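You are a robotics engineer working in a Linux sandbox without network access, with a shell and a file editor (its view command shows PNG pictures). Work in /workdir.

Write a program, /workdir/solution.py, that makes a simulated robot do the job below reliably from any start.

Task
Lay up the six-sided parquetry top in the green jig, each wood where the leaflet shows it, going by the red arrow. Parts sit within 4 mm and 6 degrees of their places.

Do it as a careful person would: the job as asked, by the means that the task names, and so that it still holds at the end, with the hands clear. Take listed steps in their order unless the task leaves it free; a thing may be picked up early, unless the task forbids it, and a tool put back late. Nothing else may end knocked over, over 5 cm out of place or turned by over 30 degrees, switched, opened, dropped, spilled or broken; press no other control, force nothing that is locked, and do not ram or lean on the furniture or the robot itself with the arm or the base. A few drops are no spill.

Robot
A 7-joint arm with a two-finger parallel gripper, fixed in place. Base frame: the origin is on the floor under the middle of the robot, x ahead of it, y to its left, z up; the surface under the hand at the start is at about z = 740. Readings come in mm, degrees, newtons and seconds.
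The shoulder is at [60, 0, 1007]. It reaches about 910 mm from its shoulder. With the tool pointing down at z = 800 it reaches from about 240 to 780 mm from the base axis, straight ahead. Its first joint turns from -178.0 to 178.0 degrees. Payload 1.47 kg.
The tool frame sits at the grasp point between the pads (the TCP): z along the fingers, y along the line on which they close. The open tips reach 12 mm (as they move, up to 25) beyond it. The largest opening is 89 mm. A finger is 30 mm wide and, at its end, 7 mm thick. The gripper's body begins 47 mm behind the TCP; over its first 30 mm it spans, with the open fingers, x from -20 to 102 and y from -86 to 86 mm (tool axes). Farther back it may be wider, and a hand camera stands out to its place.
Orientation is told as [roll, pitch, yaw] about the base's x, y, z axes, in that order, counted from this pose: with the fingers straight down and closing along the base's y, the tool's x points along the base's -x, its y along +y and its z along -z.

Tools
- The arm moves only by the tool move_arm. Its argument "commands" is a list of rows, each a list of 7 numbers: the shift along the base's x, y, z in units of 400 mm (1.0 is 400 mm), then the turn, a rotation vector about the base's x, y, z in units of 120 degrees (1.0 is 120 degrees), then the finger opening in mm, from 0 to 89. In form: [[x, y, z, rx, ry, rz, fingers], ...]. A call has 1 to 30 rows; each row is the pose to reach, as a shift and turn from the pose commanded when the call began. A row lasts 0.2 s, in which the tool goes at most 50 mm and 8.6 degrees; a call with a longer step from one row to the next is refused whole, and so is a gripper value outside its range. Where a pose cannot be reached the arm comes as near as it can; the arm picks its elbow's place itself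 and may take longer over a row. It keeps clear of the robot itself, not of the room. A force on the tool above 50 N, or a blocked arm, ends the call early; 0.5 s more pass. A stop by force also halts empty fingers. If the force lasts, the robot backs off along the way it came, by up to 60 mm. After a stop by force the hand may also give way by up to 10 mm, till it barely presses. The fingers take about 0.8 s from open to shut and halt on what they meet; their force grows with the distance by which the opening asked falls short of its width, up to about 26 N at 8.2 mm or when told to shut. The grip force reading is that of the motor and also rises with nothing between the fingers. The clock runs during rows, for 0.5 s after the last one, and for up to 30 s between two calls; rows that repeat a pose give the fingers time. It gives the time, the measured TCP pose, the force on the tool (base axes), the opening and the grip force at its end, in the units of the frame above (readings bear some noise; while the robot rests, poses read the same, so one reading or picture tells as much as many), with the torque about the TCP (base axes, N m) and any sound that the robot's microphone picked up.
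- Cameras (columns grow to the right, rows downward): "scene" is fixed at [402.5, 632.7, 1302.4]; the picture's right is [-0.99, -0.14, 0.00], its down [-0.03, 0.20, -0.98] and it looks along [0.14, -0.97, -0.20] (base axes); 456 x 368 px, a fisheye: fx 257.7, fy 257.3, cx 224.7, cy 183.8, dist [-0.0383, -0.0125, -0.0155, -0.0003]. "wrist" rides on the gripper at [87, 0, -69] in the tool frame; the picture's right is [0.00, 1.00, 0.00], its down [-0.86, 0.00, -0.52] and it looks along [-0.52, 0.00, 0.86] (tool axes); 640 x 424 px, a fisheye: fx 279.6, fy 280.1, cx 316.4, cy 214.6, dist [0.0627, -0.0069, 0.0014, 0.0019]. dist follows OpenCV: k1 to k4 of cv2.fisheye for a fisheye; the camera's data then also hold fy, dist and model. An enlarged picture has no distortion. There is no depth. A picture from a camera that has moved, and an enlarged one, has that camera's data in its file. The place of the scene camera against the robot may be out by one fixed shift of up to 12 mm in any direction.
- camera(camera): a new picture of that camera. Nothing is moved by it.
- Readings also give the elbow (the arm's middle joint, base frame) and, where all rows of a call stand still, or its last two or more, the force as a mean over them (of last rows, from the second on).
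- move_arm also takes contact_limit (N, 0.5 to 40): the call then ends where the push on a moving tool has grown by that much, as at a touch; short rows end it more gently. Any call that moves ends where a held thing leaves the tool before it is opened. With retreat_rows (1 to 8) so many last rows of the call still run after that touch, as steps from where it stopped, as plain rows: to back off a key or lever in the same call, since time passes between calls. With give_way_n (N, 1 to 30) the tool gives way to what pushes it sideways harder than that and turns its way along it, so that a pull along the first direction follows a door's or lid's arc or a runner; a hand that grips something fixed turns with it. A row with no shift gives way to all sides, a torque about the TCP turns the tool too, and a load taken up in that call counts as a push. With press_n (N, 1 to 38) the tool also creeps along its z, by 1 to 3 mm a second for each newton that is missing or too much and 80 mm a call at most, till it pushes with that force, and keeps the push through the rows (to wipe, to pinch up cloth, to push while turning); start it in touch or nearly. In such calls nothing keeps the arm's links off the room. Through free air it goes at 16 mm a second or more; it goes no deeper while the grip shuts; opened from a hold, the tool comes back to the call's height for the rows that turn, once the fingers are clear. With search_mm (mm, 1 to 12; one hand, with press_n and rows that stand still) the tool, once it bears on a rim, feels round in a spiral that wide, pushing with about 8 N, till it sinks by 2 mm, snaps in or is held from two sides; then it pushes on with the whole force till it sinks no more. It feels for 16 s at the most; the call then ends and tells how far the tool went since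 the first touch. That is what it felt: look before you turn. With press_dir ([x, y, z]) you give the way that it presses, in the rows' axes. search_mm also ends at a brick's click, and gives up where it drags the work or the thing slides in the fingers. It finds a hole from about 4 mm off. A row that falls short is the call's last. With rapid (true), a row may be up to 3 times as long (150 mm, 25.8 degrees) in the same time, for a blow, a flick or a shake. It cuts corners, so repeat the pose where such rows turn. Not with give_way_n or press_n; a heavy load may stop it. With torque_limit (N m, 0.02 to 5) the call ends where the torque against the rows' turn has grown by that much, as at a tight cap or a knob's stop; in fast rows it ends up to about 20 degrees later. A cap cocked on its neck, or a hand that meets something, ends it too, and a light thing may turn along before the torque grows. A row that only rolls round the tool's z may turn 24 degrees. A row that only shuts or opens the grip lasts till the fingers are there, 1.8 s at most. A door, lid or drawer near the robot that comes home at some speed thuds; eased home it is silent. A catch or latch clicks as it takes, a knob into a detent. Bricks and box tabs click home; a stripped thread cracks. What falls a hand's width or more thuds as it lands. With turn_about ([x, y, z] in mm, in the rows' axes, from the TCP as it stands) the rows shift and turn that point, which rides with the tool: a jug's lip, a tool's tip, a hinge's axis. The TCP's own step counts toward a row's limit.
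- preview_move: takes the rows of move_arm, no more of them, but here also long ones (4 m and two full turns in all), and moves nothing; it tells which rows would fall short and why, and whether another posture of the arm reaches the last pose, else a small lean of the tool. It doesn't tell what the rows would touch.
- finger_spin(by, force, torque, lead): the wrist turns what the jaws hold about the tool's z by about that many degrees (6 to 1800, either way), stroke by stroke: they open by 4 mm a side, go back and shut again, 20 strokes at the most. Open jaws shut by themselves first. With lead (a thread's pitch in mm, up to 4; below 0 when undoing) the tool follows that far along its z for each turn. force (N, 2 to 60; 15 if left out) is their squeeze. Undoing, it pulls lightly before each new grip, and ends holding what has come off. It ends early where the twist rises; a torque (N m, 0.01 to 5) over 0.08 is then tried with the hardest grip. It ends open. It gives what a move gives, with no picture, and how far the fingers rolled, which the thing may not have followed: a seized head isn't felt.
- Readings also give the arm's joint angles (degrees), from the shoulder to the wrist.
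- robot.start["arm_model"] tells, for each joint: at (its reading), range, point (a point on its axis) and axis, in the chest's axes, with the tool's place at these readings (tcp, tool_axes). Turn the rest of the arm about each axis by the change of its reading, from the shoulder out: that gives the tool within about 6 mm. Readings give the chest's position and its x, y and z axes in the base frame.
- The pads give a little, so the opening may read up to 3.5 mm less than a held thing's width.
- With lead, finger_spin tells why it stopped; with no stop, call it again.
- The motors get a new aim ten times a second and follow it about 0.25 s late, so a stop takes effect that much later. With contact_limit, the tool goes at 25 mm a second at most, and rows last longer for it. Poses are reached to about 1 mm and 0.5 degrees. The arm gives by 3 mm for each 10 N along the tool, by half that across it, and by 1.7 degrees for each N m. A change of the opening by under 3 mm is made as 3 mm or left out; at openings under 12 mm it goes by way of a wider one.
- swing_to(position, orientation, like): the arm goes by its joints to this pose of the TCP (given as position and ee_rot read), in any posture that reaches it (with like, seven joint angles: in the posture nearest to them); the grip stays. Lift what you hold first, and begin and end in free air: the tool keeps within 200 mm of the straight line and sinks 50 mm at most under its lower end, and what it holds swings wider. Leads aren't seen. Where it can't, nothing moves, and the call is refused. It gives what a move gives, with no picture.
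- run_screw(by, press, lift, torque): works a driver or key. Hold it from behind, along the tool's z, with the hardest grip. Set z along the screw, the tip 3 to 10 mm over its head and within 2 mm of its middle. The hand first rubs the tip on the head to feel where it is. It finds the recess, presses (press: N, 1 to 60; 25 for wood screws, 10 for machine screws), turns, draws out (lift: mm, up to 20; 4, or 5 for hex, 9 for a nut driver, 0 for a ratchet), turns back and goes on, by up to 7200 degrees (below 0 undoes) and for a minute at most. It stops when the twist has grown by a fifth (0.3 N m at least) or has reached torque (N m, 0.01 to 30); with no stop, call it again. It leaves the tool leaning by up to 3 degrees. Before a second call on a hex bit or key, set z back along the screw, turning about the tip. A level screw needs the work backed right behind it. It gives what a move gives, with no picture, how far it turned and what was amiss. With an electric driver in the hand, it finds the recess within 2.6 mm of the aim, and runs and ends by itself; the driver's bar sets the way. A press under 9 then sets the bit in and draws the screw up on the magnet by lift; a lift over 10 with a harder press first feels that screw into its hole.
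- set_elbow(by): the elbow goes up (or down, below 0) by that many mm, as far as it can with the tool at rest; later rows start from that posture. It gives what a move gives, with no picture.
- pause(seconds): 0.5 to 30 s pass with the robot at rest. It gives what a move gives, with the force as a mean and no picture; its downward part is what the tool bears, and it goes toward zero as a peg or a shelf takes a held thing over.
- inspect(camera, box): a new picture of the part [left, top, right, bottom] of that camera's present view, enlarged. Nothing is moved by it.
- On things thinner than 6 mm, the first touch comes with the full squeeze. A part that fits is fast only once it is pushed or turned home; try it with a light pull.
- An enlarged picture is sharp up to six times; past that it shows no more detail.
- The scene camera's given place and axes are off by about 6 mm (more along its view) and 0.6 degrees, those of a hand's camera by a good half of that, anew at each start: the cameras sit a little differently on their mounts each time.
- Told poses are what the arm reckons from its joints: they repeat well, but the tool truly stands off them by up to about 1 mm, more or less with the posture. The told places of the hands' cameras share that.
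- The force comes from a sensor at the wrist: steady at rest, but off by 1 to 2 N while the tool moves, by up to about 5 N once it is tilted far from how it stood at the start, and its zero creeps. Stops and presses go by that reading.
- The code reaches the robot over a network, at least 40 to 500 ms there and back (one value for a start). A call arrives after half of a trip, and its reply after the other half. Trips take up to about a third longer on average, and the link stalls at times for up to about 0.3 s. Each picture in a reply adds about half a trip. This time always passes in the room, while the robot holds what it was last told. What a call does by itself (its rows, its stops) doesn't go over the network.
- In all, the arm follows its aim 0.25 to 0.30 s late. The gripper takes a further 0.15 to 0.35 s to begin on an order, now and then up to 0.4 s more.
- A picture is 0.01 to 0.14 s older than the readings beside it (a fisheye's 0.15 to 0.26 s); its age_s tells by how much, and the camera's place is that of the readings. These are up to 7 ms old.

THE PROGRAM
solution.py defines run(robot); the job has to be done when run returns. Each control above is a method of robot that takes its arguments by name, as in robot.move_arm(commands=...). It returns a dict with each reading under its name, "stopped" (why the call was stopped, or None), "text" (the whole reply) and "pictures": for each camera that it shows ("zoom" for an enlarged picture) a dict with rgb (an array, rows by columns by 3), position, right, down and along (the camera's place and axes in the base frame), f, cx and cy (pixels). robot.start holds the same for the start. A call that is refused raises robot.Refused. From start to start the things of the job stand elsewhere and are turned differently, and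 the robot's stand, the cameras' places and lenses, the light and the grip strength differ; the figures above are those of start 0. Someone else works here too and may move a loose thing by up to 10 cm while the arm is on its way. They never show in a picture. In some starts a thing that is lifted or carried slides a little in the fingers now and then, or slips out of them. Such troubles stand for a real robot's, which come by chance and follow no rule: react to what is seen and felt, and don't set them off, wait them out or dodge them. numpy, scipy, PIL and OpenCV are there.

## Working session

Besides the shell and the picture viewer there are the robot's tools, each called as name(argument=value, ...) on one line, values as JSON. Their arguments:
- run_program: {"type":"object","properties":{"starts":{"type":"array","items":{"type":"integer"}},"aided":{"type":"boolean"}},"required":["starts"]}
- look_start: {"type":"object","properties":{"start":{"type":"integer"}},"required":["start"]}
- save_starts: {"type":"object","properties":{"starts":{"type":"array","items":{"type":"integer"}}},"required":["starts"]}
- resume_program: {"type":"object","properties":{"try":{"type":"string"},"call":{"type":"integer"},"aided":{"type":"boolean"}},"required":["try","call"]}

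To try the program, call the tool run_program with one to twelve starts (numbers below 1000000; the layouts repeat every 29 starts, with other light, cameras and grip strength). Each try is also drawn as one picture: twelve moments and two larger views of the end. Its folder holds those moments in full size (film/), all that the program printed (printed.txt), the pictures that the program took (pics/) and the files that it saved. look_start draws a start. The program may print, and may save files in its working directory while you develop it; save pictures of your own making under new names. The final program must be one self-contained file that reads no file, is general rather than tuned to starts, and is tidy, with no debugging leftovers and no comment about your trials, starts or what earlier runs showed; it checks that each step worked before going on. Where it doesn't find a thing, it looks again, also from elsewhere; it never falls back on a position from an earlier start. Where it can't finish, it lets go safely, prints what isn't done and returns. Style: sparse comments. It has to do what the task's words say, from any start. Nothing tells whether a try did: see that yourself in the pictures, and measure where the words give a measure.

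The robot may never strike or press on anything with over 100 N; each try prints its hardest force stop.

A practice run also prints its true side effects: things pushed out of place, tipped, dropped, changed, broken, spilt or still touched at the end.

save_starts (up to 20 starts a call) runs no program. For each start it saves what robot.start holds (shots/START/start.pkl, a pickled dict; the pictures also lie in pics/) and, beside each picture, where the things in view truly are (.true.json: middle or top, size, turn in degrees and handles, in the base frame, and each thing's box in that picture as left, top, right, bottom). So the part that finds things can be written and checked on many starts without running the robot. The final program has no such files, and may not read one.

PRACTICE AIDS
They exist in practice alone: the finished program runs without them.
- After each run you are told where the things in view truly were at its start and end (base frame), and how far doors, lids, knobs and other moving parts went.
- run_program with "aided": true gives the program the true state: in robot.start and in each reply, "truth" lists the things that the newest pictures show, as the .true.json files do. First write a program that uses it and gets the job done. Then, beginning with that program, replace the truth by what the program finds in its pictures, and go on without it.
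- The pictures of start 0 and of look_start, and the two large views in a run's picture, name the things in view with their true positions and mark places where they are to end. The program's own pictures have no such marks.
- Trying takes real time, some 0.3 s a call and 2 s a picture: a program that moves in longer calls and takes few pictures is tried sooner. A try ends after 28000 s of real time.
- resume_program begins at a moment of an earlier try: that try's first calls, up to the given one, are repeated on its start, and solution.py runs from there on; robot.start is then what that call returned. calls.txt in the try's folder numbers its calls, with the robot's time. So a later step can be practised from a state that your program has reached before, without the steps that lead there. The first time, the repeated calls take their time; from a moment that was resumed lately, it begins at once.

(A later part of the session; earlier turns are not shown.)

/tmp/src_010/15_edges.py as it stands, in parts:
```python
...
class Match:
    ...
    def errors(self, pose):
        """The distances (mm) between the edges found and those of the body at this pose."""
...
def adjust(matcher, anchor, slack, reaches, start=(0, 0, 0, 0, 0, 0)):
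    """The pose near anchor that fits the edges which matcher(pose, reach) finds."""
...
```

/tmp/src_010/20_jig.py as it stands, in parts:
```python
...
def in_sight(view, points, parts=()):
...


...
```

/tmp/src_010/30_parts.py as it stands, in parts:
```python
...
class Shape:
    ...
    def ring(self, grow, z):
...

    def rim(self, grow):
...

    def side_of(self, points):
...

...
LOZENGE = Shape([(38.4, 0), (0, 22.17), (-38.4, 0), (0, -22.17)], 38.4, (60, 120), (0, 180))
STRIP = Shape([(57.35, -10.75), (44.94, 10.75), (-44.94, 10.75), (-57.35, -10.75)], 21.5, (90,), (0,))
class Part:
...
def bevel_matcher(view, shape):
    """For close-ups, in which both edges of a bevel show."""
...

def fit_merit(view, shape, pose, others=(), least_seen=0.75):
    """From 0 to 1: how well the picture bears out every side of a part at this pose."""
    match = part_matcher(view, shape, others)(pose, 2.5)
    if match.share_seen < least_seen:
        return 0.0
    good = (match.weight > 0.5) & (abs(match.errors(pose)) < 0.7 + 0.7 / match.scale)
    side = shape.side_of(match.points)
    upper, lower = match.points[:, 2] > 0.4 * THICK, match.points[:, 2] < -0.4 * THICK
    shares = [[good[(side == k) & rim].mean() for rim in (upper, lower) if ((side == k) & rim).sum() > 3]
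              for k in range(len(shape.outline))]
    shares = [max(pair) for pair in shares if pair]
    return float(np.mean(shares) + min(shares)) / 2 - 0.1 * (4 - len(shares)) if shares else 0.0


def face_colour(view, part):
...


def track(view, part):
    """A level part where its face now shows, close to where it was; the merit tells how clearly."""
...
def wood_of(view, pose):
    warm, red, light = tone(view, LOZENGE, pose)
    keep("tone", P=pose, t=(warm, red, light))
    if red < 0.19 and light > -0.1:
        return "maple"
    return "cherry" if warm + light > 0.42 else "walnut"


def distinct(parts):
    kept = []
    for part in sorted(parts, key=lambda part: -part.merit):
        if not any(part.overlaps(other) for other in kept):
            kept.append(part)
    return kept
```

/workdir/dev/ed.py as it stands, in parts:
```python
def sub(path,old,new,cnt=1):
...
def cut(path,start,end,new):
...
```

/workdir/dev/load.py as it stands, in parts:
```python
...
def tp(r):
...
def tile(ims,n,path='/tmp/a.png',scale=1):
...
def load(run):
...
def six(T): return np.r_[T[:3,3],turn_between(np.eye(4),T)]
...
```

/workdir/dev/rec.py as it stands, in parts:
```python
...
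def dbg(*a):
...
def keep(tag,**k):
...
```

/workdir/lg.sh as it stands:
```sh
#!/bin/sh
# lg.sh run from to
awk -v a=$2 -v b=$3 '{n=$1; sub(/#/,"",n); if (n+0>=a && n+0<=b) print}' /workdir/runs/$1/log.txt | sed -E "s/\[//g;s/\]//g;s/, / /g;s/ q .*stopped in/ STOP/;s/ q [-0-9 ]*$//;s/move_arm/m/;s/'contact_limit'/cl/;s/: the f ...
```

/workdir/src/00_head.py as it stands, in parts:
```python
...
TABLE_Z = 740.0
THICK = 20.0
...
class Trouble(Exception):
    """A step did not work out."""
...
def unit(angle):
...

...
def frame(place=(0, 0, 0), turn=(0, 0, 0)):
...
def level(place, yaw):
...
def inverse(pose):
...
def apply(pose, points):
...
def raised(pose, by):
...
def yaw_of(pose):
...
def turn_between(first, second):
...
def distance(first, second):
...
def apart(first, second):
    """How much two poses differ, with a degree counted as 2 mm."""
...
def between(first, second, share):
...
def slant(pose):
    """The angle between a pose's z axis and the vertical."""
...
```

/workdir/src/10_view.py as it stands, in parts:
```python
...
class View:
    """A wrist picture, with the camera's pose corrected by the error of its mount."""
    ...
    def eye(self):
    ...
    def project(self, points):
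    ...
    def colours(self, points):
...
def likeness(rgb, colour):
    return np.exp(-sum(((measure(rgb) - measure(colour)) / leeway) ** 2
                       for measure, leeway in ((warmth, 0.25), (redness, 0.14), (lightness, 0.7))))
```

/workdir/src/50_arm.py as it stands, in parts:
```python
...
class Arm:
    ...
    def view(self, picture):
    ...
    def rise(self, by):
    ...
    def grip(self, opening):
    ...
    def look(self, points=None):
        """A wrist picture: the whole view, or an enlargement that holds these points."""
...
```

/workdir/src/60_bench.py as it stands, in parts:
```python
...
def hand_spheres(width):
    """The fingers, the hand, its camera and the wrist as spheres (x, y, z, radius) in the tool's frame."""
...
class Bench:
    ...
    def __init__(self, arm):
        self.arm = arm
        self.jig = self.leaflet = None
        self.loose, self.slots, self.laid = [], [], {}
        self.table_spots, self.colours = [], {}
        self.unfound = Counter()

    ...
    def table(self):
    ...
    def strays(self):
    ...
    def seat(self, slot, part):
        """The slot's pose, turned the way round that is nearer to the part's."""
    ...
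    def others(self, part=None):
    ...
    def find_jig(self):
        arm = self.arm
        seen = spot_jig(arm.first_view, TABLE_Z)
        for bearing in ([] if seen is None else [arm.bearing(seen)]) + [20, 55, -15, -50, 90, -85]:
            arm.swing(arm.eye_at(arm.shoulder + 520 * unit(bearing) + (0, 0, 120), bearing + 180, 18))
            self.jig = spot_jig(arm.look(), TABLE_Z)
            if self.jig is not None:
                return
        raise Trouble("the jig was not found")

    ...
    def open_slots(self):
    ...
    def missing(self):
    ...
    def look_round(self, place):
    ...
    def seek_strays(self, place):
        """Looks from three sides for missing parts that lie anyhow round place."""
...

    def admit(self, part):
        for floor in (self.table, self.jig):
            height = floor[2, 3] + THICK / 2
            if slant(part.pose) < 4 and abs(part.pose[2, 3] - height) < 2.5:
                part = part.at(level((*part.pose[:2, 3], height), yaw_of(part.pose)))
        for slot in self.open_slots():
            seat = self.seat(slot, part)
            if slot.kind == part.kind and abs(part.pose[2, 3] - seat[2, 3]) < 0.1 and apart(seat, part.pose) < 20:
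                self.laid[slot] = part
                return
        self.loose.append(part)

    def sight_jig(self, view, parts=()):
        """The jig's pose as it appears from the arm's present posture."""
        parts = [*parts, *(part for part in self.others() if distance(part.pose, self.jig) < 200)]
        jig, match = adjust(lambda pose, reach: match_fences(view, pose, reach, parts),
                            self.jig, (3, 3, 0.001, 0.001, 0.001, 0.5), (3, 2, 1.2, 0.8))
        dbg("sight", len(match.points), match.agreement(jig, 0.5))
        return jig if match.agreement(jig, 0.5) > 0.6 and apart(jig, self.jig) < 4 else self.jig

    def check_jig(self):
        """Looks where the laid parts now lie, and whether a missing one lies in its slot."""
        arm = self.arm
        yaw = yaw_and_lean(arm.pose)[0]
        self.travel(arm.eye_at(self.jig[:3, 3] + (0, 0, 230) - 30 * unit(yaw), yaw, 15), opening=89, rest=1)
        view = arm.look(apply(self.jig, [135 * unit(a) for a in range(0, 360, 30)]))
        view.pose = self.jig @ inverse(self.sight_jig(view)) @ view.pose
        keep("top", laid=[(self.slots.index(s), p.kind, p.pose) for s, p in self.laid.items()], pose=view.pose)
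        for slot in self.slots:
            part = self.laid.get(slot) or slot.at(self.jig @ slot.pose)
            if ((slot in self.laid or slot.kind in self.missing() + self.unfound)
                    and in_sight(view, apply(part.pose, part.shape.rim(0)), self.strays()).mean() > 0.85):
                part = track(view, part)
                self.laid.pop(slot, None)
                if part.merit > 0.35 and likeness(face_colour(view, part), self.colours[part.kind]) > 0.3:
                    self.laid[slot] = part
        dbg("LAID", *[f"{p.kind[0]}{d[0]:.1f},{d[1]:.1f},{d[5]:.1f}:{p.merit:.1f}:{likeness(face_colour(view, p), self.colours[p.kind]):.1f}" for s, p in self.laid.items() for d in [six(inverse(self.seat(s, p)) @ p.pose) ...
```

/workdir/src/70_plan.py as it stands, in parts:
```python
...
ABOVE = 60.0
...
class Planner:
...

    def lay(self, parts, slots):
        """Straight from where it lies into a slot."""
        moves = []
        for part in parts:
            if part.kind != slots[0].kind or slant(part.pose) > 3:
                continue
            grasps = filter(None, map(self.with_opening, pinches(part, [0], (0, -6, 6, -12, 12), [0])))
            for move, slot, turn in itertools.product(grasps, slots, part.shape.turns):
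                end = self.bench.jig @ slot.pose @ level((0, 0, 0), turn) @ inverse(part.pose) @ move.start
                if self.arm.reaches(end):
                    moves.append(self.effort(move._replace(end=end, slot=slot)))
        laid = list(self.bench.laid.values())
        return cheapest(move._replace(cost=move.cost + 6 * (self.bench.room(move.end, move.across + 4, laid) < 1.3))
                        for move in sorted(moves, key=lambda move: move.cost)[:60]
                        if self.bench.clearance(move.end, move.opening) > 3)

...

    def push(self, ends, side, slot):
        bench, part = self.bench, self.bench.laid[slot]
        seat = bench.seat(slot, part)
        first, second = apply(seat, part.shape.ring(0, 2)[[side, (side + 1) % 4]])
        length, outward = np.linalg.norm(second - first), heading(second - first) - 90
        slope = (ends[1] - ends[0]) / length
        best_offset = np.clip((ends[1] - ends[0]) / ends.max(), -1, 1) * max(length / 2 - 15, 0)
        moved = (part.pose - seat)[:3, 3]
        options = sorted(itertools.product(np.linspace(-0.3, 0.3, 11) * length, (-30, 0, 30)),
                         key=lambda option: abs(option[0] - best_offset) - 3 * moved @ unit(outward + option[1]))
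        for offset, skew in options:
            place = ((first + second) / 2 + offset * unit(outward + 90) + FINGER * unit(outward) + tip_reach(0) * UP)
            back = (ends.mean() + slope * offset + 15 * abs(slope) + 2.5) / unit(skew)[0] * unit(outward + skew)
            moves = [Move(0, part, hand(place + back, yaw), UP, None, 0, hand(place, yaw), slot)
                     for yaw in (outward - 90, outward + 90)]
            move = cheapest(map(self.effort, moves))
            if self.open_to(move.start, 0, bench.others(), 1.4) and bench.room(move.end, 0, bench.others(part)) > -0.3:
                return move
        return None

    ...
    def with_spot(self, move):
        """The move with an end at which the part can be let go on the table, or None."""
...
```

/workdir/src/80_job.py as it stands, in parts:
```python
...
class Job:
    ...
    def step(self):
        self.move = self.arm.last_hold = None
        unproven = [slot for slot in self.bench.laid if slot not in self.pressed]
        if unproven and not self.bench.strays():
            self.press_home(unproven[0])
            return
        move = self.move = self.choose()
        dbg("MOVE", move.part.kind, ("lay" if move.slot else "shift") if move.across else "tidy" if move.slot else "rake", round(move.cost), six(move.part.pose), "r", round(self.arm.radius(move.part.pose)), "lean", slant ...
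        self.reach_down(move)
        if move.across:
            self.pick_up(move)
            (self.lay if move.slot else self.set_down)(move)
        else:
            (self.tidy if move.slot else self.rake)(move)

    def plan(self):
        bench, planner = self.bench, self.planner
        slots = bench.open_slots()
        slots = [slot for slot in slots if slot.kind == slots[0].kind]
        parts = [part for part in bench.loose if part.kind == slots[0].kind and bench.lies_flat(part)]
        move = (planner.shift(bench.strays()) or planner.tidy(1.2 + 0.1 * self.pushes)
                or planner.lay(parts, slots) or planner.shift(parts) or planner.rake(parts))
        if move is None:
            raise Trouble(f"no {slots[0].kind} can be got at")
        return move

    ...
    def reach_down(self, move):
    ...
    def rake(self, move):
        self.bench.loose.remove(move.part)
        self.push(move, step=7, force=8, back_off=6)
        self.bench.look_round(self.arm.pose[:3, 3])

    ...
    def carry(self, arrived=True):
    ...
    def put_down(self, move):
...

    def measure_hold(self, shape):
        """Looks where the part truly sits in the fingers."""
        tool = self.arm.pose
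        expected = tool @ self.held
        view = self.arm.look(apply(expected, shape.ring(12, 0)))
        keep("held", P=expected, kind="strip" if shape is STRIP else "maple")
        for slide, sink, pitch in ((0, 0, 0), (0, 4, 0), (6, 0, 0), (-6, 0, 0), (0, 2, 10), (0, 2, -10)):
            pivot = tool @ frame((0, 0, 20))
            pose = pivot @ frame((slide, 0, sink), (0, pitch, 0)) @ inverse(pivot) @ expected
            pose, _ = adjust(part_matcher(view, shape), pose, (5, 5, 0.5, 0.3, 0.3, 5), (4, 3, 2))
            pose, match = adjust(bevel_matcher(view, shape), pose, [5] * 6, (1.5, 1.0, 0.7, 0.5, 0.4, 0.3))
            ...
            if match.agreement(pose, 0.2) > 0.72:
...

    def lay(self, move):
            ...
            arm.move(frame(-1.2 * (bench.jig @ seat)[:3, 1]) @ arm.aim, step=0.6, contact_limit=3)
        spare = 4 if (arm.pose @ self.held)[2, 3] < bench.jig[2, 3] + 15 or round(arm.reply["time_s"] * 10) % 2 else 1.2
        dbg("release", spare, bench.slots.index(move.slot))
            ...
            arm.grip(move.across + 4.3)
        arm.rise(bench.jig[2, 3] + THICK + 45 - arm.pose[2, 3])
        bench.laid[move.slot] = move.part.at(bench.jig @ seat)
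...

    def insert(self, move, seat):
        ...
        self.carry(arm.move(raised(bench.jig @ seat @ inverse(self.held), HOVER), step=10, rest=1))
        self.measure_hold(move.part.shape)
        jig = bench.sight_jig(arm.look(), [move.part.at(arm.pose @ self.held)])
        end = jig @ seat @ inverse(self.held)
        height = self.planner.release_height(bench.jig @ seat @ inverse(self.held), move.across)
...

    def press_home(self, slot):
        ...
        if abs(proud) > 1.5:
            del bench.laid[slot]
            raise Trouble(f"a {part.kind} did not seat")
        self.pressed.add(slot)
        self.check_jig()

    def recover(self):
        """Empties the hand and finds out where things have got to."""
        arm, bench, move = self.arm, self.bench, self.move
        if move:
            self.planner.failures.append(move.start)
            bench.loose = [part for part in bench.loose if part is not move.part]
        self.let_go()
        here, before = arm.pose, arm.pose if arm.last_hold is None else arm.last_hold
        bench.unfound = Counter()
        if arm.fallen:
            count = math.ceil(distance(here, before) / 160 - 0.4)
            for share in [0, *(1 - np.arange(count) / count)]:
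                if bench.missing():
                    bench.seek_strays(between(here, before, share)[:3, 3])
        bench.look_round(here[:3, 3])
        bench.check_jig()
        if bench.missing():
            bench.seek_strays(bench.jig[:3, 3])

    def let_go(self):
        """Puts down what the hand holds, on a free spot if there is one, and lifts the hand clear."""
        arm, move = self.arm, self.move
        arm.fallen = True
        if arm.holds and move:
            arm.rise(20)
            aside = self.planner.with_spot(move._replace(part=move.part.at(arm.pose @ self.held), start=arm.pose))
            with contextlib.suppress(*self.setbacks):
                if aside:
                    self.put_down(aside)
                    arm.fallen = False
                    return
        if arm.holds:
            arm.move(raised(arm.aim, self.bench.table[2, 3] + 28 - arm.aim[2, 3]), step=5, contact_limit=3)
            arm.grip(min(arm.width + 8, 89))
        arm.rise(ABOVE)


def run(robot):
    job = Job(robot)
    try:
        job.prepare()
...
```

```bash
cd /workdir && cat > dev/t19.py <<'E'
exec(open('/workdir/dev/load.py').read())
H=pickle.load(open('/workdir/dev/held_011.pkl','rb'))
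def fit_held(view,shape,expected):
    pivot = view.tool @ frame((0, 0, 20))
    def fit(slide, sink, pitch, reaches):
        pose = pivot @ frame((slide, 0, sink), (0, pitch, 0)) @ inverse(pivot) @ expected
        pose, match = adjust(bevel_matcher(view, shape), pose, [5] * 6, reaches)
        good = (match.weight > 0.1) & (abs(match.errors(pose)) < 0.2)
        side = shape.side_of(match.points)
        return np.mean([good[side == k].sum() / max((side == k).sum(), 1) for k in range(4)]), pose
    best = max((fit(*guess, (4, 3, 2, 1, 0.6, 0.4)) for guess in itertools.product((0, -6, 6), (0, 5), (0, -10, 10))), key=lambda f: f[0])
    for _ in range(4):
        moved = inverse(pivot) @ best[1] @ inverse(expected) @ pivot
        at = np.array([moved[0, 3], moved[2, 3], turn_between(np.eye(4), moved)[1]])
        new = max((fit(*at + hop, (1, 0.7, 0.5, 0.4, 0.3)) for hop in itertools.product((0, -1.3, 1.3), (0, -1.8, 1.8), (0,-2,2))), key=lambda f: f[0])
        gain, best = new[0] - best[0], new
        if gain < 0.04: break
    return best
rng=np.random.default_rng(0);E=[];t0=time.time()
for h in H:
    v=View(h['p'],tp(h['last']),h['last']['gripper_width'],h['T0'],h['M']);shape=STRIP if h['kind']=='strip' else LOZENGE
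    a,P=fit_held(v,shape,h['P'])
    pivot=v.tool@frame((0,0,20))
    a2,P2=fit_held(v,shape,pivot@frame((rng.uniform(-7,7),0,-rng.uniform(0,8)),(0,rng.uniform(-12,12),0))@inverse(pivot)@P)
    tr=h['truth'];t=min(tr,key=lambda t:np.linalg.norm(np.array(t['centre'])-P[:3,3]))
    e=(P[:3,3]-t['centre'])@v.tool[:3,:3];d=(P2-P)[:3,3]@v.tool[:3,:3]
    if abs(e).max()>25: e*=0
    E.append((shape is STRIP,a,a2,*e,*d))
    if a<0.72 or abs(d[:2]).max()>0.5 or abs(e).max()>1.5: print(h['r'],h['n'],h['kind'],round(a,2),round(a2,2),six(inverse(v.tool)@P@inverse(h['P'])@v.tool),'err',e,'d',d)
E=np.array(E);print((time.time()-t0)/len(E)/2)
for k in (0,1): print(E[E[:,0]==k].mean(0),E[E[:,0]==k].std(0))
E
python3 dev/t19.py
```

```text
011_start10 315 maple 0.98 0.96 [ 0.36  0.14 -0.13  0.31 -0.11  0.02] err [ 0.98 -1.55 -0.79] d [ 0.06  0.03 -0.05]
011_start19 389 maple 0.92 0.93 [ 0.38  0.36 -0.87  0.54  0.38  0.67] err [ 0.34  0.14 -1.52] d [-0.07 -0.01  0.09]
011_start21 441 maple 0.93 0.92 [-1.05 -0.08  1.13 -0.27 -1.33 -0.68] err [-1.02  0.47  0.88] d [ 1.1   0.13 -0.96]
0.7635952266486915
[ 0.    0.91  0.91  0.19  0.06 -0.28  0.01 -0.   -0.01] [0.   0.03 0.03 0.39 0.37 0.39 0.15 0.03 0.14]
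[ 1.    0.9   0.9   0.    0.08 -0.26 -0.   -0.    0.01] [0.   0.02 0.02 0.37 0.34 0.31 0.04 0.01 0.05]
```

```bash
cd /workdir && cat > dev/tid.py <<'E'
import glob,sys,re,numpy as np
for d in sorted(glob.glob('/workdir/runs/'+sys.argv[1]+'*')):
    prev=[];t=None;print(d)
    for l in open(d+'/log.txt'):
        w=l.split()
        if len(w)>3 and w[3]=='tidy': t=[w[0],w[2]]
        if len(w)>1 and w[1]=='pushed' and t: t+=w[2:]
        if len(w)>1 and w[1]=='LAID':
            cur=[q.split(':')[0] for q in w[2:]]
            if t:
                f=lambda q:np.array([float(x) for x in q[1:].split(',')])
                print(*t,[f'{a}>{b[1:]}' for a,b in zip(prev,cur) if abs(f(a)-f(b)).max()>0.55])
            t=None;prev=cur
E
python3 dev/tid.py 011_start1 | cut -c1-170; grep -h " in \[" runs/011*/log.txt | python3 -c "
import sys,re,numpy as np
A=np.array([[float(x) for x in re.findall(r'-?\d+\.\d+',l)] for l in sys.stdin]);np.set_printoptions(precision=2,suppress=True)
print(len(A),A.std(0),abs(A).max(0)); print(np.sort(A[:,8])[-12:])"; grep -c "cl: 10.*STOP" <(for s in 4 9 10 11 19 21; do ./lg.sh 011_start$s 0 9999; done)
```

```text
/workdir/runs/011_start10
#229 maple 0.15 4.69 ['s0.5,0.1,-0.4>0.6,-0.1,0.4', 'm-0.1,0.0,0.0>-0.3,-0.5,-0.6']
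#237 maple -0.02 4.58 ['m-1.2,-0.8,-1.2>-0.1,0.1,-1.2']
#264 maple 0.76 4.66 ['s0.3,-0.3,0.1>-0.4,0.1,0.1', 's0.1,0.1,0.2>-0.2,-0.5,0.2']
#272 maple 0.27 4.66 ['m-0.1,1.6,-0.3>0.7,1.2,-0.2']
#299 maple 0.24 3.79 []
#326 cherry -0.6 4.07 ['s0.5,-0.1,-0.4>0.2,-0.1,0.2', 'm-0.4,-0.6,-0.8>-0.7,-1.0,0.1', 'c0.7,0.3,1.1>-0.0,1.9,0.2']
#334 cherry 0.9 4.83 ['m-0.7,-1.0,0.1>-1.3,-2.0,0.3', 'c-0.0,1.9,0.2>-0.5,2.5,0.3']
#342 maple 0.28 5.77 ['s0.4,0.2,0.1>0.7,-0.4,0.1', 's0.9,-0.1,0.1>0.1,-0.3,0.3', 'm-1.3,-2.0,0.3>-0.6,-0.8,-0.2', 'c-0.5,2.5,0.3>0.0,1.1,0.1']
#370 cherry 0.1 4.41 ['s0.2,-0.5,0.1>0.8,-0.2,0.1', 'c0.3,1.3,-0.1>-0.9,1.3,0.5']
#398 maple -0.03 4.72 ['s0.2,-0.8,0.4>0.9,-0.7,-0.1', 'm-1.3,-1.1,-0.2>-1.2,0.1,0.0', 'c-0.3,1.5,0.3>0.0,0.8,-0.3']
#426 maple 4.24 4.48 ['m-0.4,1.1,-0.6>-0.3,1.8,-0.7', 'c-0.4,-0.9,0.0>-0.1,-0.6,-1.0', 'c0.4,-0.1,-0.1>0.6,-1.1,-0.4']
#434 maple 2.0 5.21 ['m-0.3,1.8,-0.7>0.1,0.5,-0.5', 'c-0.1,-0.6,-1.0>-0.9,0.3,-0.4']
#499 maple 0.49 4.82 ['s-0.8,-0.2,0.1>-0.1,-0.2,-0.1', 's-0.2,-0.0,0.2>0.7,-0.0,-0.2', 's0.6,0.3,0.1>0.9,-0.3,0.1', 's0.4,0.2,0.3>-0.2,-0.5,0.1', 'm1.1,-1.1,-0.5>0.2,-0.4
/workdir/runs/011_start11
#174 maple -0.01 4.54 ['s0.4,-0.5,0.0>0.3,-1.2,0.1', 's-0.1,-0.3,-0.4>-0.8,-0.6,0.1', 's-0.5,-0.3,0.6>0.2,0.2,0.5', 'm1.0,0.5,1.3>0.4,-1.1,0.9']
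#182 maple 0.99 4.34 ['s0.3,-1.2,0.1>0.8,-0.5,0.1', 's-0.8,-0.6,0.1>-0.2,-0.8,-0.0', 's0.5,-0.7,-0.1>0.6,-0.0,-0.1', 'm0.4,-1.1,0.9>0.6,-1.7,0.0']
#190 maple 2.38 4.98 ['s-0.2,-0.8,-0.0>-0.2,-0.2,-0.0', 's-0.9,-0.4,0.1>-0.2,-0.2,-0.0', 's0.6,-0.0,-0.1>0.0,0.1,-0.1', 'm0.6,-1.7,0.0>0.4,-0.8,-0.5']
#217 maple 0.95 4.25 []
#225 maple 0.11 4.72 []
#233 maple 3.45 4.81 ['m1.3,-1.1,-0.2>0.5,-0.3,-0.6']
#261 maple -0.45 4.44 ['m1.6,-0.1,-0.8>1.1,0.3,0.0']
#269 maple 0.13 4.46 []
#315 maple 0.89 4.37 []
#342 cherry 0.17 4.97 ['c1.2,0.6,1.6>0.8,0.2,0.6']
#369 cherry -0.88 5.06 ['c1.0,1.0,1.2>0.6,-0.0,0.4']
#435 maple -0.54 4.25 ['s0.5,-0.6,-0.0>-0.2,-0.1,0.1', 's-0.4,-0.6,-0.1>-0.6,0.3,0.1', 's-0.8,-0.6,-0.1>-0.2,0.3,0.1', 's-0.8,-0.3,0.2>-0.0,-0.1,0.4', 's-0.1,-0.4,0.1>0.5
#443 maple 0.94 4.45 ['s-0.2,-0.1,0.1>0.5,-0.3,-0.4', 'm-0.0,-0.2,-0.5>-0.6,-0.2,-0.3']
/workdir/runs/011_start19
#207 strip -0.38 4.64 ['s0.3,-0.4,0.1>0.8,0.3,-0.1', 's0.1,-0.4,-0.5>0.5,-0.2,0.1', 's-0.3,0.0,-0.4>-0.7,-0.2,0.3', 's1.0,0.8,-1.0>0.2,0.4,-0.1', 's0.6,-0.3,0.2>0.4,0.5,0
#272 maple 0.05 4.68 ['s-0.6,0.0,-0.2>-0.5,-0.6,0.1', 's0.1,0.6,-0.1>-0.1,-0.1,0.1', 's0.7,0.4,-0.0>0.3,0.7,-0.6']
#313 maple 3.65 6.45 ['s1.0,-0.5,0.1>0.4,-0.4,-0.1', 's-1.1,-0.7,-0.4>-0.9,0.1,-0.4', 's-1.0,-0.1,-0.4>-0.1,0.6,-0.0', 'm1.5,0.7,3.3>-0.9,-0.4,-0.1', 'm1.4,-0.7,-0.2>1.2,
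#321 maple 1.02 4.27 ['s-0.1,0.6,-0.0>-0.7,0.3,-0.3', 's0.2,0.9,-0.0>0.2,0.2,-0.0', 'm-0.9,-0.4,-0.1>0.2,-0.2,1.6', 'm1.2,-1.3,0.4>1.8,-1.3,0.4']
#329 maple -0.21 5.28 ['s-1.2,-0.2,-0.1>-0.6,0.2,-0.2', 'm1.8,-1.3,0.4>0.5,-0.1,-0.1']
#357 maple -0.14 5.55 ['s0.4,-0.1,-0.2>0.8,0.7,0.1', 's0.7,-0.4,-0.2>1.3,-0.0,-0.1', 'm-1.1,-0.3,0.1>-0.1,-0.2,0.5', 'm0.5,0.2,-0.1>1.1,-0.4,-0.1', 'm1.4,2.0,1.2>1.8,0.4,
#365 cherry -0.26 7.19 ['s-0.8,0.1,-0.5>-0.2,-0.9,-0.1', 's-0.2,0.8,-0.1>-0.6,-0.5,0.1', 's0.8,0.7,0.1>0.1,-0.6,-0.2', 's1.3,-0.0,-0.1>0.2,-0.5,-0.1', 'm-0.1,-0.2,0.5>-0.
#373 maple 0.16 4.0 ['s-0.2,-0.9,-0.1>-0.8,0.0,-0.4', 's-0.6,-0.5,0.1>-0.0,0.1,0.3', 'm0.4,0.9,-0.1>0.6,0.1,-0.1', 'm0.7,1.2,0.4>1.7,0.4,0.4', 'm-0.4,0.3,-0.1>-0.4,-0.5,0
#400 cherry -0.48 5.72 ['c1.6,1.7,0.5>1.1,1.1,0.3']
#408 cherry 0.72 4.75 ['s0.4,-0.3,0.2>1.0,-0.1,-0.4', 's-0.7,0.0,-0.4>-0.3,-0.6,-0.4', 's0.1,0.5,-0.1>-0.8,-0.2,-0.1', 's0.7,-0.4,-0.1>0.1,-0.3,-0.1', 'm0.7,0.1,-0.3>0.9,
#435 cherry -0.41 4.33 ['s-0.7,-0.3,0.0>-0.5,0.1,-0.6', 's0.9,0.0,-0.7>0.6,0.0,-0.1', 'm-1.3,-0.5,-0.4>-0.8,-0.4,0.2', 'c0.5,-0.0,-0.6>1.0,0.3,0.1', 'c-1.5,0.2,2.0>-0.7,0
#443 maple -0.26 4.67 ['s-0.0,-0.4,-0.1>-0.1,0.2,0.2', 's-0.5,0.1,-0.6>-0.4,0.5,0.1', 'm0.5,-1.5,0.1>-0.2,0.0,0.0', 'c1.2,-0.2,0.4>0.6,-0.1,0.2', 'c1.0,0.3,0.1>0.4,0.2,-0
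#451 maple 0.57 4.59 ['s-0.1,0.2,0.2>-0.0,-0.4,-0.1', 's-0.4,0.5,0.1>-0.3,-0.1,-0.4', 'm-1.2,0.0,0.4>-1.3,-0.6,-0.1', 'm0.3,1.5,-0.6>0.8,0.4,-0.4', 'c0.6,-0.1,0.2>1.1,-0.
#497 cherry -0.49 6.38 ['s-0.3,-0.8,-0.4>0.0,0.0,-0.4', 's-0.2,-0.6,0.1>0.6,-0.4,0.1', 'c1.2,2.1,1.5>1.3,0.7,0.3', 'w1.1,-0.4,-0.0>0.4,-0.6,-0.1']
#505 cherry 0.12 4.46 []
#513 cherry 0.21 4.85 []
#521 cherry -0.29 4.56 ['s0.7,-0.3,-0.1>0.1,-0.5,-0.1', 'c0.3,-0.6,0.1>0.9,-0.3,0.9', 'c-0.8,0.5,0.1>-0.2,0.4,-0.3']
107 [0.29 0.29 5.03 0.14 0.17 0.16 0.33 0.29 0.43 0.04 0.05 0.01] [ 0.91  0.65 11.61  0.37  0.37  0.41  1.1   1.    2.2   0.13  0.13  0.05]
[0.6 0.6 0.7 0.7 0.8 0.8 1.  1.1 1.1 1.2 1.2 2.2]
0
```

```bash
cd /workdir && ./lg.sh 011_start10 426 439 | grep -v LAID; ./lg.sh 011_start11 233 239 | grep -v LAID;  ./lg.sh 011_start19 313 319 | grep -v LAID; grep -E "^ +429 " runs/011_start10/log.txt
```

```text
426 m 10  846.8 402.2 -159.2 845.4 0.0 0.1 120.2 F 0.1 -0.2 0.4 T 0.03 0.02 0.01 w 0.0 22.3
#426 MOVE maple tidy 19 423.91 -138.93 758.9 0.0 -0.0 89.38 r 390 lean 0.0 open 0
427 m 4  848.5 401.7 -158.5 813.1 0.1 -0.1 119.8 F 0.0 -0.2 0.4 T 0.03 0.0 0.01 w 0.0 22.1
428 m 6 {cl: 4} 850.8 401.5 -159.1 785.6 0.1 -0.1 119.8 F -0.1 0.7 1.7 T 0.02 -0.01 0.02 w 0.0 22.5
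429 m 5 {cl: 4} 852.3 401.5 -159.3 785.6 0.1 0.0 119.8 F 0.0 -0.4 1.1 T 0.04 0.0 0.01 w 0.0 22.9 STOP row 3
#429 pushed 4.24 4.48
430 m 1  853.5 399.8 -159.2 785.7 0.0 0.1 119.8 F 0.4 -0.9 3.2 T 0.05 -0.05 0.01 w 0.0 22.9
431 m 3  855.1 398.6 -158.8 845.0 -0.1 0.2 120.3 F -0.1 -0.4 0.6 T 0.06 0.0 0.01 w 0.0 22.8
432 m 4  856.9 403.2 -66.4 887.7 -0.1 15.4 120.2 F 0.0 -0.2 0.3 T 0.04 0.02 0.02 w 88.9 0.1
433 inspect 165 12 466 312 
#433 sight 269 1.0
434 m 4  859.9 401.2 -159.2 844.5 0.0 -0.4 120.0 F -0.2 -0.2 0.2 T 0.04 -0.01 0.01 w 0.0 22.2
#434 MOVE maple tidy 19 423.16 -138.78 758.9 0.0 -0.0 89.24 r 389 lean 0.0 open 0
435 m 4  861.8 401.1 -159.4 813.3 0.0 0.1 120.0 F -0.2 -0.1 0.2 T 0.02 -0.01 0.02 w 0.0 22.0
436 m 6 {cl: 4} 863.9 401.3 -158.6 785.6 0.0 0.2 120.0 F -0.3 -0.4 1.5 T 0.05 -0.02 0.02 w 0.0 22.3
437 m 6 {cl: 4} 865.9 403.8 -158.8 785.5 0.0 0.1 120.0 F -0.2 0.1 0.8 T 0.0 -0.01 0.01 w 0.0 22.0 STOP row 5
#437 pushed 2.0 5.21
438 m 1  867.1 401.5 -159.2 785.3 -0.1 0.3 120.0 F 0.6 -1.0 2.7 T 0.04 -0.05 0.0 w 0.0 22.4
439 m 3  868.7 401.2 -159.8 845.2 -0.1 -0.2 120.0 F -0.2 -0.5 0.5 T 0.05 -0.03 0.01 w 0.0 22.5
233 m 4  365.1 401.4 -59.8 844.6 -0.1 0.0 119.7 F 0.1 -0.5 -0.3 T 0.08 0.02 -0.01 w 0.0 17.0
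#233 MOVE maple tidy 19 423.93 -40.26 758.8 0.0 0.0 -90.22 r 366 lean 0.0 open 0
234 m 4  366.6 401.7 -59.1 813.2 -0.1 0.1 119.7 F 0.3 -0.7 -0.3 T 0.1 0.04 0.01 w 0.0 16.4
235 m 6 {cl: 4} 368.4 401.1 -59.6 785.6 0.0 0.0 120.2 F 0.3 -0.7 -0.4 T 0.11 0.05 0.0 w 0.0 17.5
236 m 6 {cl: 4} 369.8 402.5 -59.9 785.2 -0.1 0.0 120.2 F 0.2 -0.3 0.1 T 0.07 0.0 0.0 w 0.0 16.3 STOP row 4
#236 pushed 3.45 4.81
237 m 1  370.6 400.3 -60.1 785.2 -0.1 0.0 120.2 F 0.2 -0.6 -0.2 T 0.09 0.01 0.0 w 0.0 16.9
238 m 3  371.9 399.9 -59.4 845.2 -0.1 0.1 120.2 F 0.3 -0.7 -0.3 T 0.1 0.04 0.01 w 0.0 17.8
239 m 4  373.3 406.8 30.9 887.8 0.1 15.0 120.1 F 0.4 -0.5 0.0 T 0.07 0.05 0.0 w 88.8 0.1
313 m 18  518.8 624.0 133.2 844.6 0.0 0.2 -120.2 F -0.1 -0.5 -0.1 T 0.08 -0.01 -0.01 w 0.0 22.8
#313 MOVE maple tidy 24 641.28 101.56 759.0 0.0 0.0 93.16 r 590 lean 0.0 open 0
314 m 4  520.3 623.3 133.1 813.5 0.0 0.1 -120.2 F -0.3 -0.7 -0.1 T 0.1 -0.02 0.01 w 0.0 23.0
315 m 6 {cl: 4} 522.1 624.2 133.3 784.6 -0.1 -0.3 -120.2 F 0.0 -0.6 0.1 T 0.09 -0.01 -0.01 w 0.0 22.6
316 m 7 {cl: 4} 524.0 625.5 131.8 785.1 -0.1 -0.3 -120.2 F -1.1 0.1 0.1 T 0.09 -0.02 0.0 w 0.0 23.1 STOP row 6
#316 pushed 3.65 6.45
317 m 1  524.9 624.3 133.2 785.2 0.0 -0.3 -120.3 F 0.0 -0.7 -0.2 T 0.09 0.02 -0.01 w 0.0 22.6
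318 m 3  526.2 624.1 134.0 845.2 0.2 -0.1 -120.2 F -0.5 -0.8 -0.3 T 0.12 -0.05 -0.02 w 0.0 22.9
319 m 4  527.6 557.3 67.2 885.6 0.2 15.2 -120.1 F -0.5 -0.2 0.1 T 0.0 -0.05 -0.03 w 88.8 0.1
    429 move_arm 5 {'contact_limit': 4} 852.3 [401.5, -159.3, 785.6] [0.1, 0.0, 119.8] F [0.0, -0.4, 1.1] T [0.04, 0.0, 0.01] w 0.0 22.9 q [-145, -7, 121, 148, 12, 29, 26] stopped in row 3: the force on the tool changed by as much as was asked; the commanded pose now lies on the ro
```

```bash
cd /workdir && cat > dev/t20.py <<'E'
exec(open('/workdir/dev/load.py').read())
H=pickle.load(open('/workdir/dev/held_011.pkl','rb'))
ims=[]
for h in [H[1],H[12]]:
    v=View(h['p'],tp(h['last']),h['last']['gripper_width'],h['T0'],h['M'])
    im=np.ascontiguousarray((255*(v.rgb/255)**0.55).astype('u1'))
    S=hand_spheres(v.width);S=S[S[:,3]==0,:3]
    for p in v.project(apply(v.tool,S)): cv2.circle(im,tuple(int(x*8) for x in p),10,(255,0,0),-1,cv2.LINE_AA,3)
    ims.append(im[250:])
tile(ims,2)
E
python3 dev/t20.py
```

```text
(no output)
```

View /tmp/a.png

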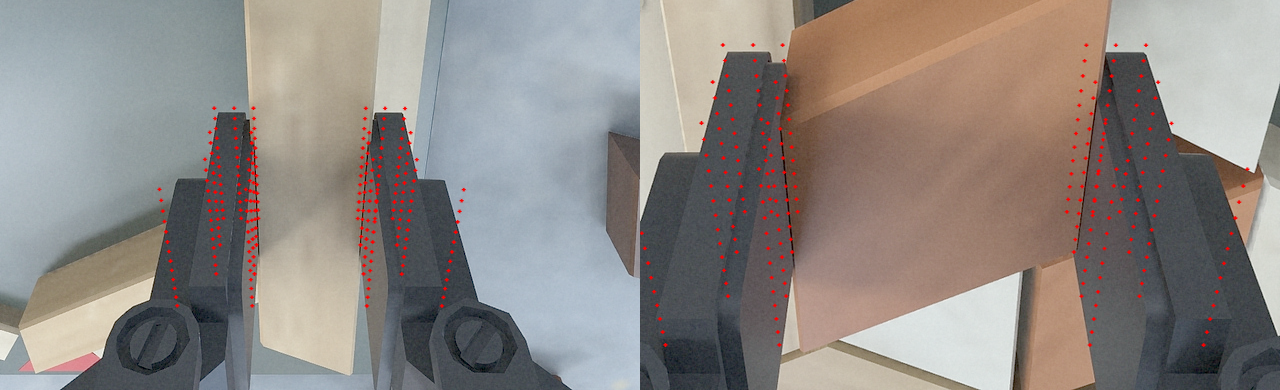

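```bash
cd /workdir && python3 - <<'E'
exec(open('/workdir/dev/ed.py').read())
sub('src/30_parts.py','''def fit_merit(view''','''def fit_held(view, part):
    """The part as it sits between the pads, on which it may have slid and turned."""
    pivot = view.tool @ frame((0, 0, 20))

    def fit(slide, sink, pitch, reaches):
        pose = pivot @ frame((slide, 0, sink), (0, pitch, 0)) @ inverse(pivot) @ part.pose
        pose, match = adjust(bevel_matcher(view, part.shape), pose, [5] * 6, reaches)
        good, side = (match.weight > 0.1) & (abs(match.errors(pose)) < 0.2), part.shape.side_of(match.points)
        return Part(part.kind, pose, np.mean([good[side == k].sum() / max((side == k).sum(), 1) for k in range(4)]))

    best = clearest(fit(*guess, (4, 3, 2, 1, 0.6, 0.4)) for guess in itertools.product((0, -6, 6), (0, 5), (0, -10, 10)))
    for _ in range(4):
        moved = inverse(pivot) @ best.pose @ inverse(part.pose) @ pivot
        state, before = np.array([moved[0, 3], moved[2, 3], turn_between(np.eye(4), moved)[1]]), best.merit
        best = clearest(fit(*state + hop, (1, 0.7, 0.5, 0.4, 0.3))
                        for hop in itertools.product((0, -1.3, 1.3), (0, -1.8, 1.8), (0, -2, 2)))
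        if best.merit < before + 0.04:
            break
    return best


def clearest(parts):
    return max(parts, key=lambda part: part.merit)


def fit_merit(view''')
cut('src/30_parts.py','    if red < 0.19 and','\n\ndef distinct','''    if light > 3 * red - 0.4:
        return "maple"
    return "cherry" if warm + 2 * red + light > 1.2 else "walnut"
''')
J='src/80_job.py'
cut(J,'    def measure_hold(','    def lay(self','''    def measure_hold(self, part):
        """Looks where the part truly sits in the fingers."""
        arm = self.arm
        expected = part.at(arm.pose @ self.held)
        view = arm.look(apply(expected.pose, part.shape.ring(12, 0)))
        keep("held", P=expected.pose, kind=part.kind)
        part = fit_held(view, expected)
        dbg("held", six(inverse(arm.pose) @ part.pose @ inverse(expected.pose) @ arm.pose), part.merit)
        if part.merit < 0.62:
            raise Trouble("a part sits badly in the fingers")
        self.held = inverse(arm.pose) @ part.pose
        return part

''')
sub(J,'''        self.measure_hold(move.part.shape)
        jig = bench.sight_jig(arm.look(), [move.part.at(arm.pose @ self.held)])
''','''        part = self.measure_hold(move.part)
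        jig = bench.sight_jig(arm.look(), [part])
''')
cut(J,'        spare = 4 if','        arm.rise(bench.jig[2, 3] + THICK + 45','''        if (arm.pose @ self.held)[2, 3] > bench.jig[2, 3] + THICK / 2 + 4:
            # Barely opened, the pads guide the part down.
            arm.grip(move.across + 1.2)
        arm.grip(move.across + 4.3)
''')
sub(J,'''        self.reach_down(move)
        if move.across:
''','''        if move.across:
''')
sub(J,'''        arm = self.arm
        arm.grip(0)
''','''        arm = self.arm
        self.reach_down(move)
        arm.grip(0)
''')
cut(J,'    def push(self','    def check_jig(self','''    def push(self, move, step, back_off):
        arm = self.arm
        self.reach_down(move)
        arm.move(move.end, step=step, contact_limit=9)
        dbg("pushed", (arm.pose - move.end)[:3, 3] @ move.end[:3, 1] * np.sign((move.start - move.end)[:3, 3] @ move.end[:3, 1]), distance(move.start, move.end))
        arm.move(between(arm.aim, move.start, back_off / max(distance(arm.aim, move.start), back_off)))
        arm.rise(ABOVE)

    def rake(self, move):
        self.bench.loose.remove(move.part)
        self.push(move, step=7, back_off=6)
        self.bench.look_round(self.arm.pose[:3, 3])

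    def tidy(self, move):
        self.pushes += 1
        error = self.bench.sight_jig(self.arm.look()) @ inverse(self.bench.jig)
        self.push(move._replace(start=error @ move.start, end=error @ move.end), step=1, back_off=2)
        self.check_jig()

''')
sub(J,'planner.tidy(1.2 + 0.1','planner.tidy(1.4 + 0.1')
cut(J,'    def recover(self','\n\ndef run(','''    def recover(self):
        """Empties the hand and finds out where things have got to."""
        arm, bench, move = self.arm, self.bench, self.move
        bench.unfound = Counter()
        if move:
            self.planner.failures.append(move.start)
            bench.loose = [part for part in bench.loose if part is not move.part]
        if not self.put_aside():
            self.let_go()
            here, before = arm.pose, arm.pose if arm.last_hold is None else arm.last_hold
            count = round(distance(here, before) / 160)
            for place in [between(here, before, share)[:3, 3] for share in np.linspace(0, 1, count + 1)]:
                if bench.missing():
                    bench.seek_strays(place)
        bench.look_round((move.start if move and arm.last_hold is None else arm.pose if arm.last_hold is None else arm.last_hold)[:3, 3])
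        bench.check_jig()
        if bench.missing():
            bench.seek_strays(bench.jig[:3, 3])

    def put_aside(self):
        """Puts what the hand holds on a free spot of the table; True if that was done."""
        arm, move = self.arm, self.move
        with contextlib.suppress(*self.setbacks):
            self.carry()
            self.carry(arm.rise(20))
            aside = self.planner.with_spot(move._replace(part=move.part.at(arm.pose @ self.held), start=arm.pose))
            if aside:
                self.put_down(aside)
                return True
        return False

    def let_go(self):
        """Sets down what the hand still holds, and lifts the hand clear."""
        arm = self.arm
        if arm.holds:
            arm.move(raised(arm.aim, self.bench.table[2, 3] + 28 - arm.aim[2, 3]), step=5, contact_limit=3)
            arm.grip(min(arm.width + 8, 89))
        arm.rise(np.clip(TABLE_Z + 150 - arm.pose[2, 3], 0, ABOVE))
''')
sub(J,'''            del bench.laid[slot]
''','''            del bench.laid[slot]
            bench.balked.add(slot)
''')
sub(J,'''        self.bench.loose.remove(move.part)
        self.held =''','''        self.bench.loose.remove(move.part)
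        self.bench.balked.clear()
        self.held =''')
B='src/60_bench.py'
sub(B,'self.unfound = Counter()','self.unfound, self.balked = Counter(), set()')
cut(B,'    def admit(self','    def sight_jig','''    def admit(self, part):
        def flat_on(floor):
            return part.at(level((*part.pose[:2, 3], floor[2, 3] + THICK / 2), yaw_of(part.pose)))

        for slot in set(self.open_slots()) - self.balked:
            if (slot.kind == part.kind and apart(self.seat(slot, part), part.pose) < 24
                    and part.pose[2, 3] < self.jig[2, 3] + THICK / 2 + 5):
                self.laid[slot] = flat_on(self.jig)
                return
        for flat in map(flat_on, (self.table, self.jig)):
            if slant(part.pose) < 4 and abs(part.pose[2, 3] - flat.pose[2, 3]) < 2.5:
                part = flat
        self.loose.append(part)

''')
cut(B,'''        for slot in self.slots:
            part = self.laid.get''','        dbg("LAID"','''        board = np.median(view.colours(apply(self.jig, [121 * unit(a) for a in range(0, 360, 60)])), axis=0)
        for slot in self.slots:
            part = self.laid.get(slot) or slot.at(self.jig @ slot.pose)
            sought = slot in self.laid or (slot.kind in self.missing() + self.unfound and slot not in self.balked)
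            if sought and in_sight(view, apply(part.pose, part.shape.rim(0)), self.strays()).mean() > 0.85:
                part = track(view, part)
                colour = face_colour(view, part)
                self.laid.pop(slot, None)
                if part.merit > 0.35 and likeness(colour, self.colours[part.kind]) > likeness(colour, board):
                    self.laid[slot] = part
''')
sub('src/10_view.py','((warmth, 0.25), (redness, 0.14), (lightness, 0.7))','((warmth, 0.35), (redness, 0.16), (lightness, 0.8))')
sub('src/70_plan.py','''        for offset, skew in options:
''','''        for room, (offset, skew) in itertools.product((2.2, 1.4), options):
''')
sub('src/70_plan.py','bench.others(), 1.4) and','bench.others(), room) and')
E
rm -rf runs/010_start{21,19,4}/pics runs/010_start{21,19,4}/calls.pkl; ./build.sh dev/chaos.py
```

```text
(no output)
```

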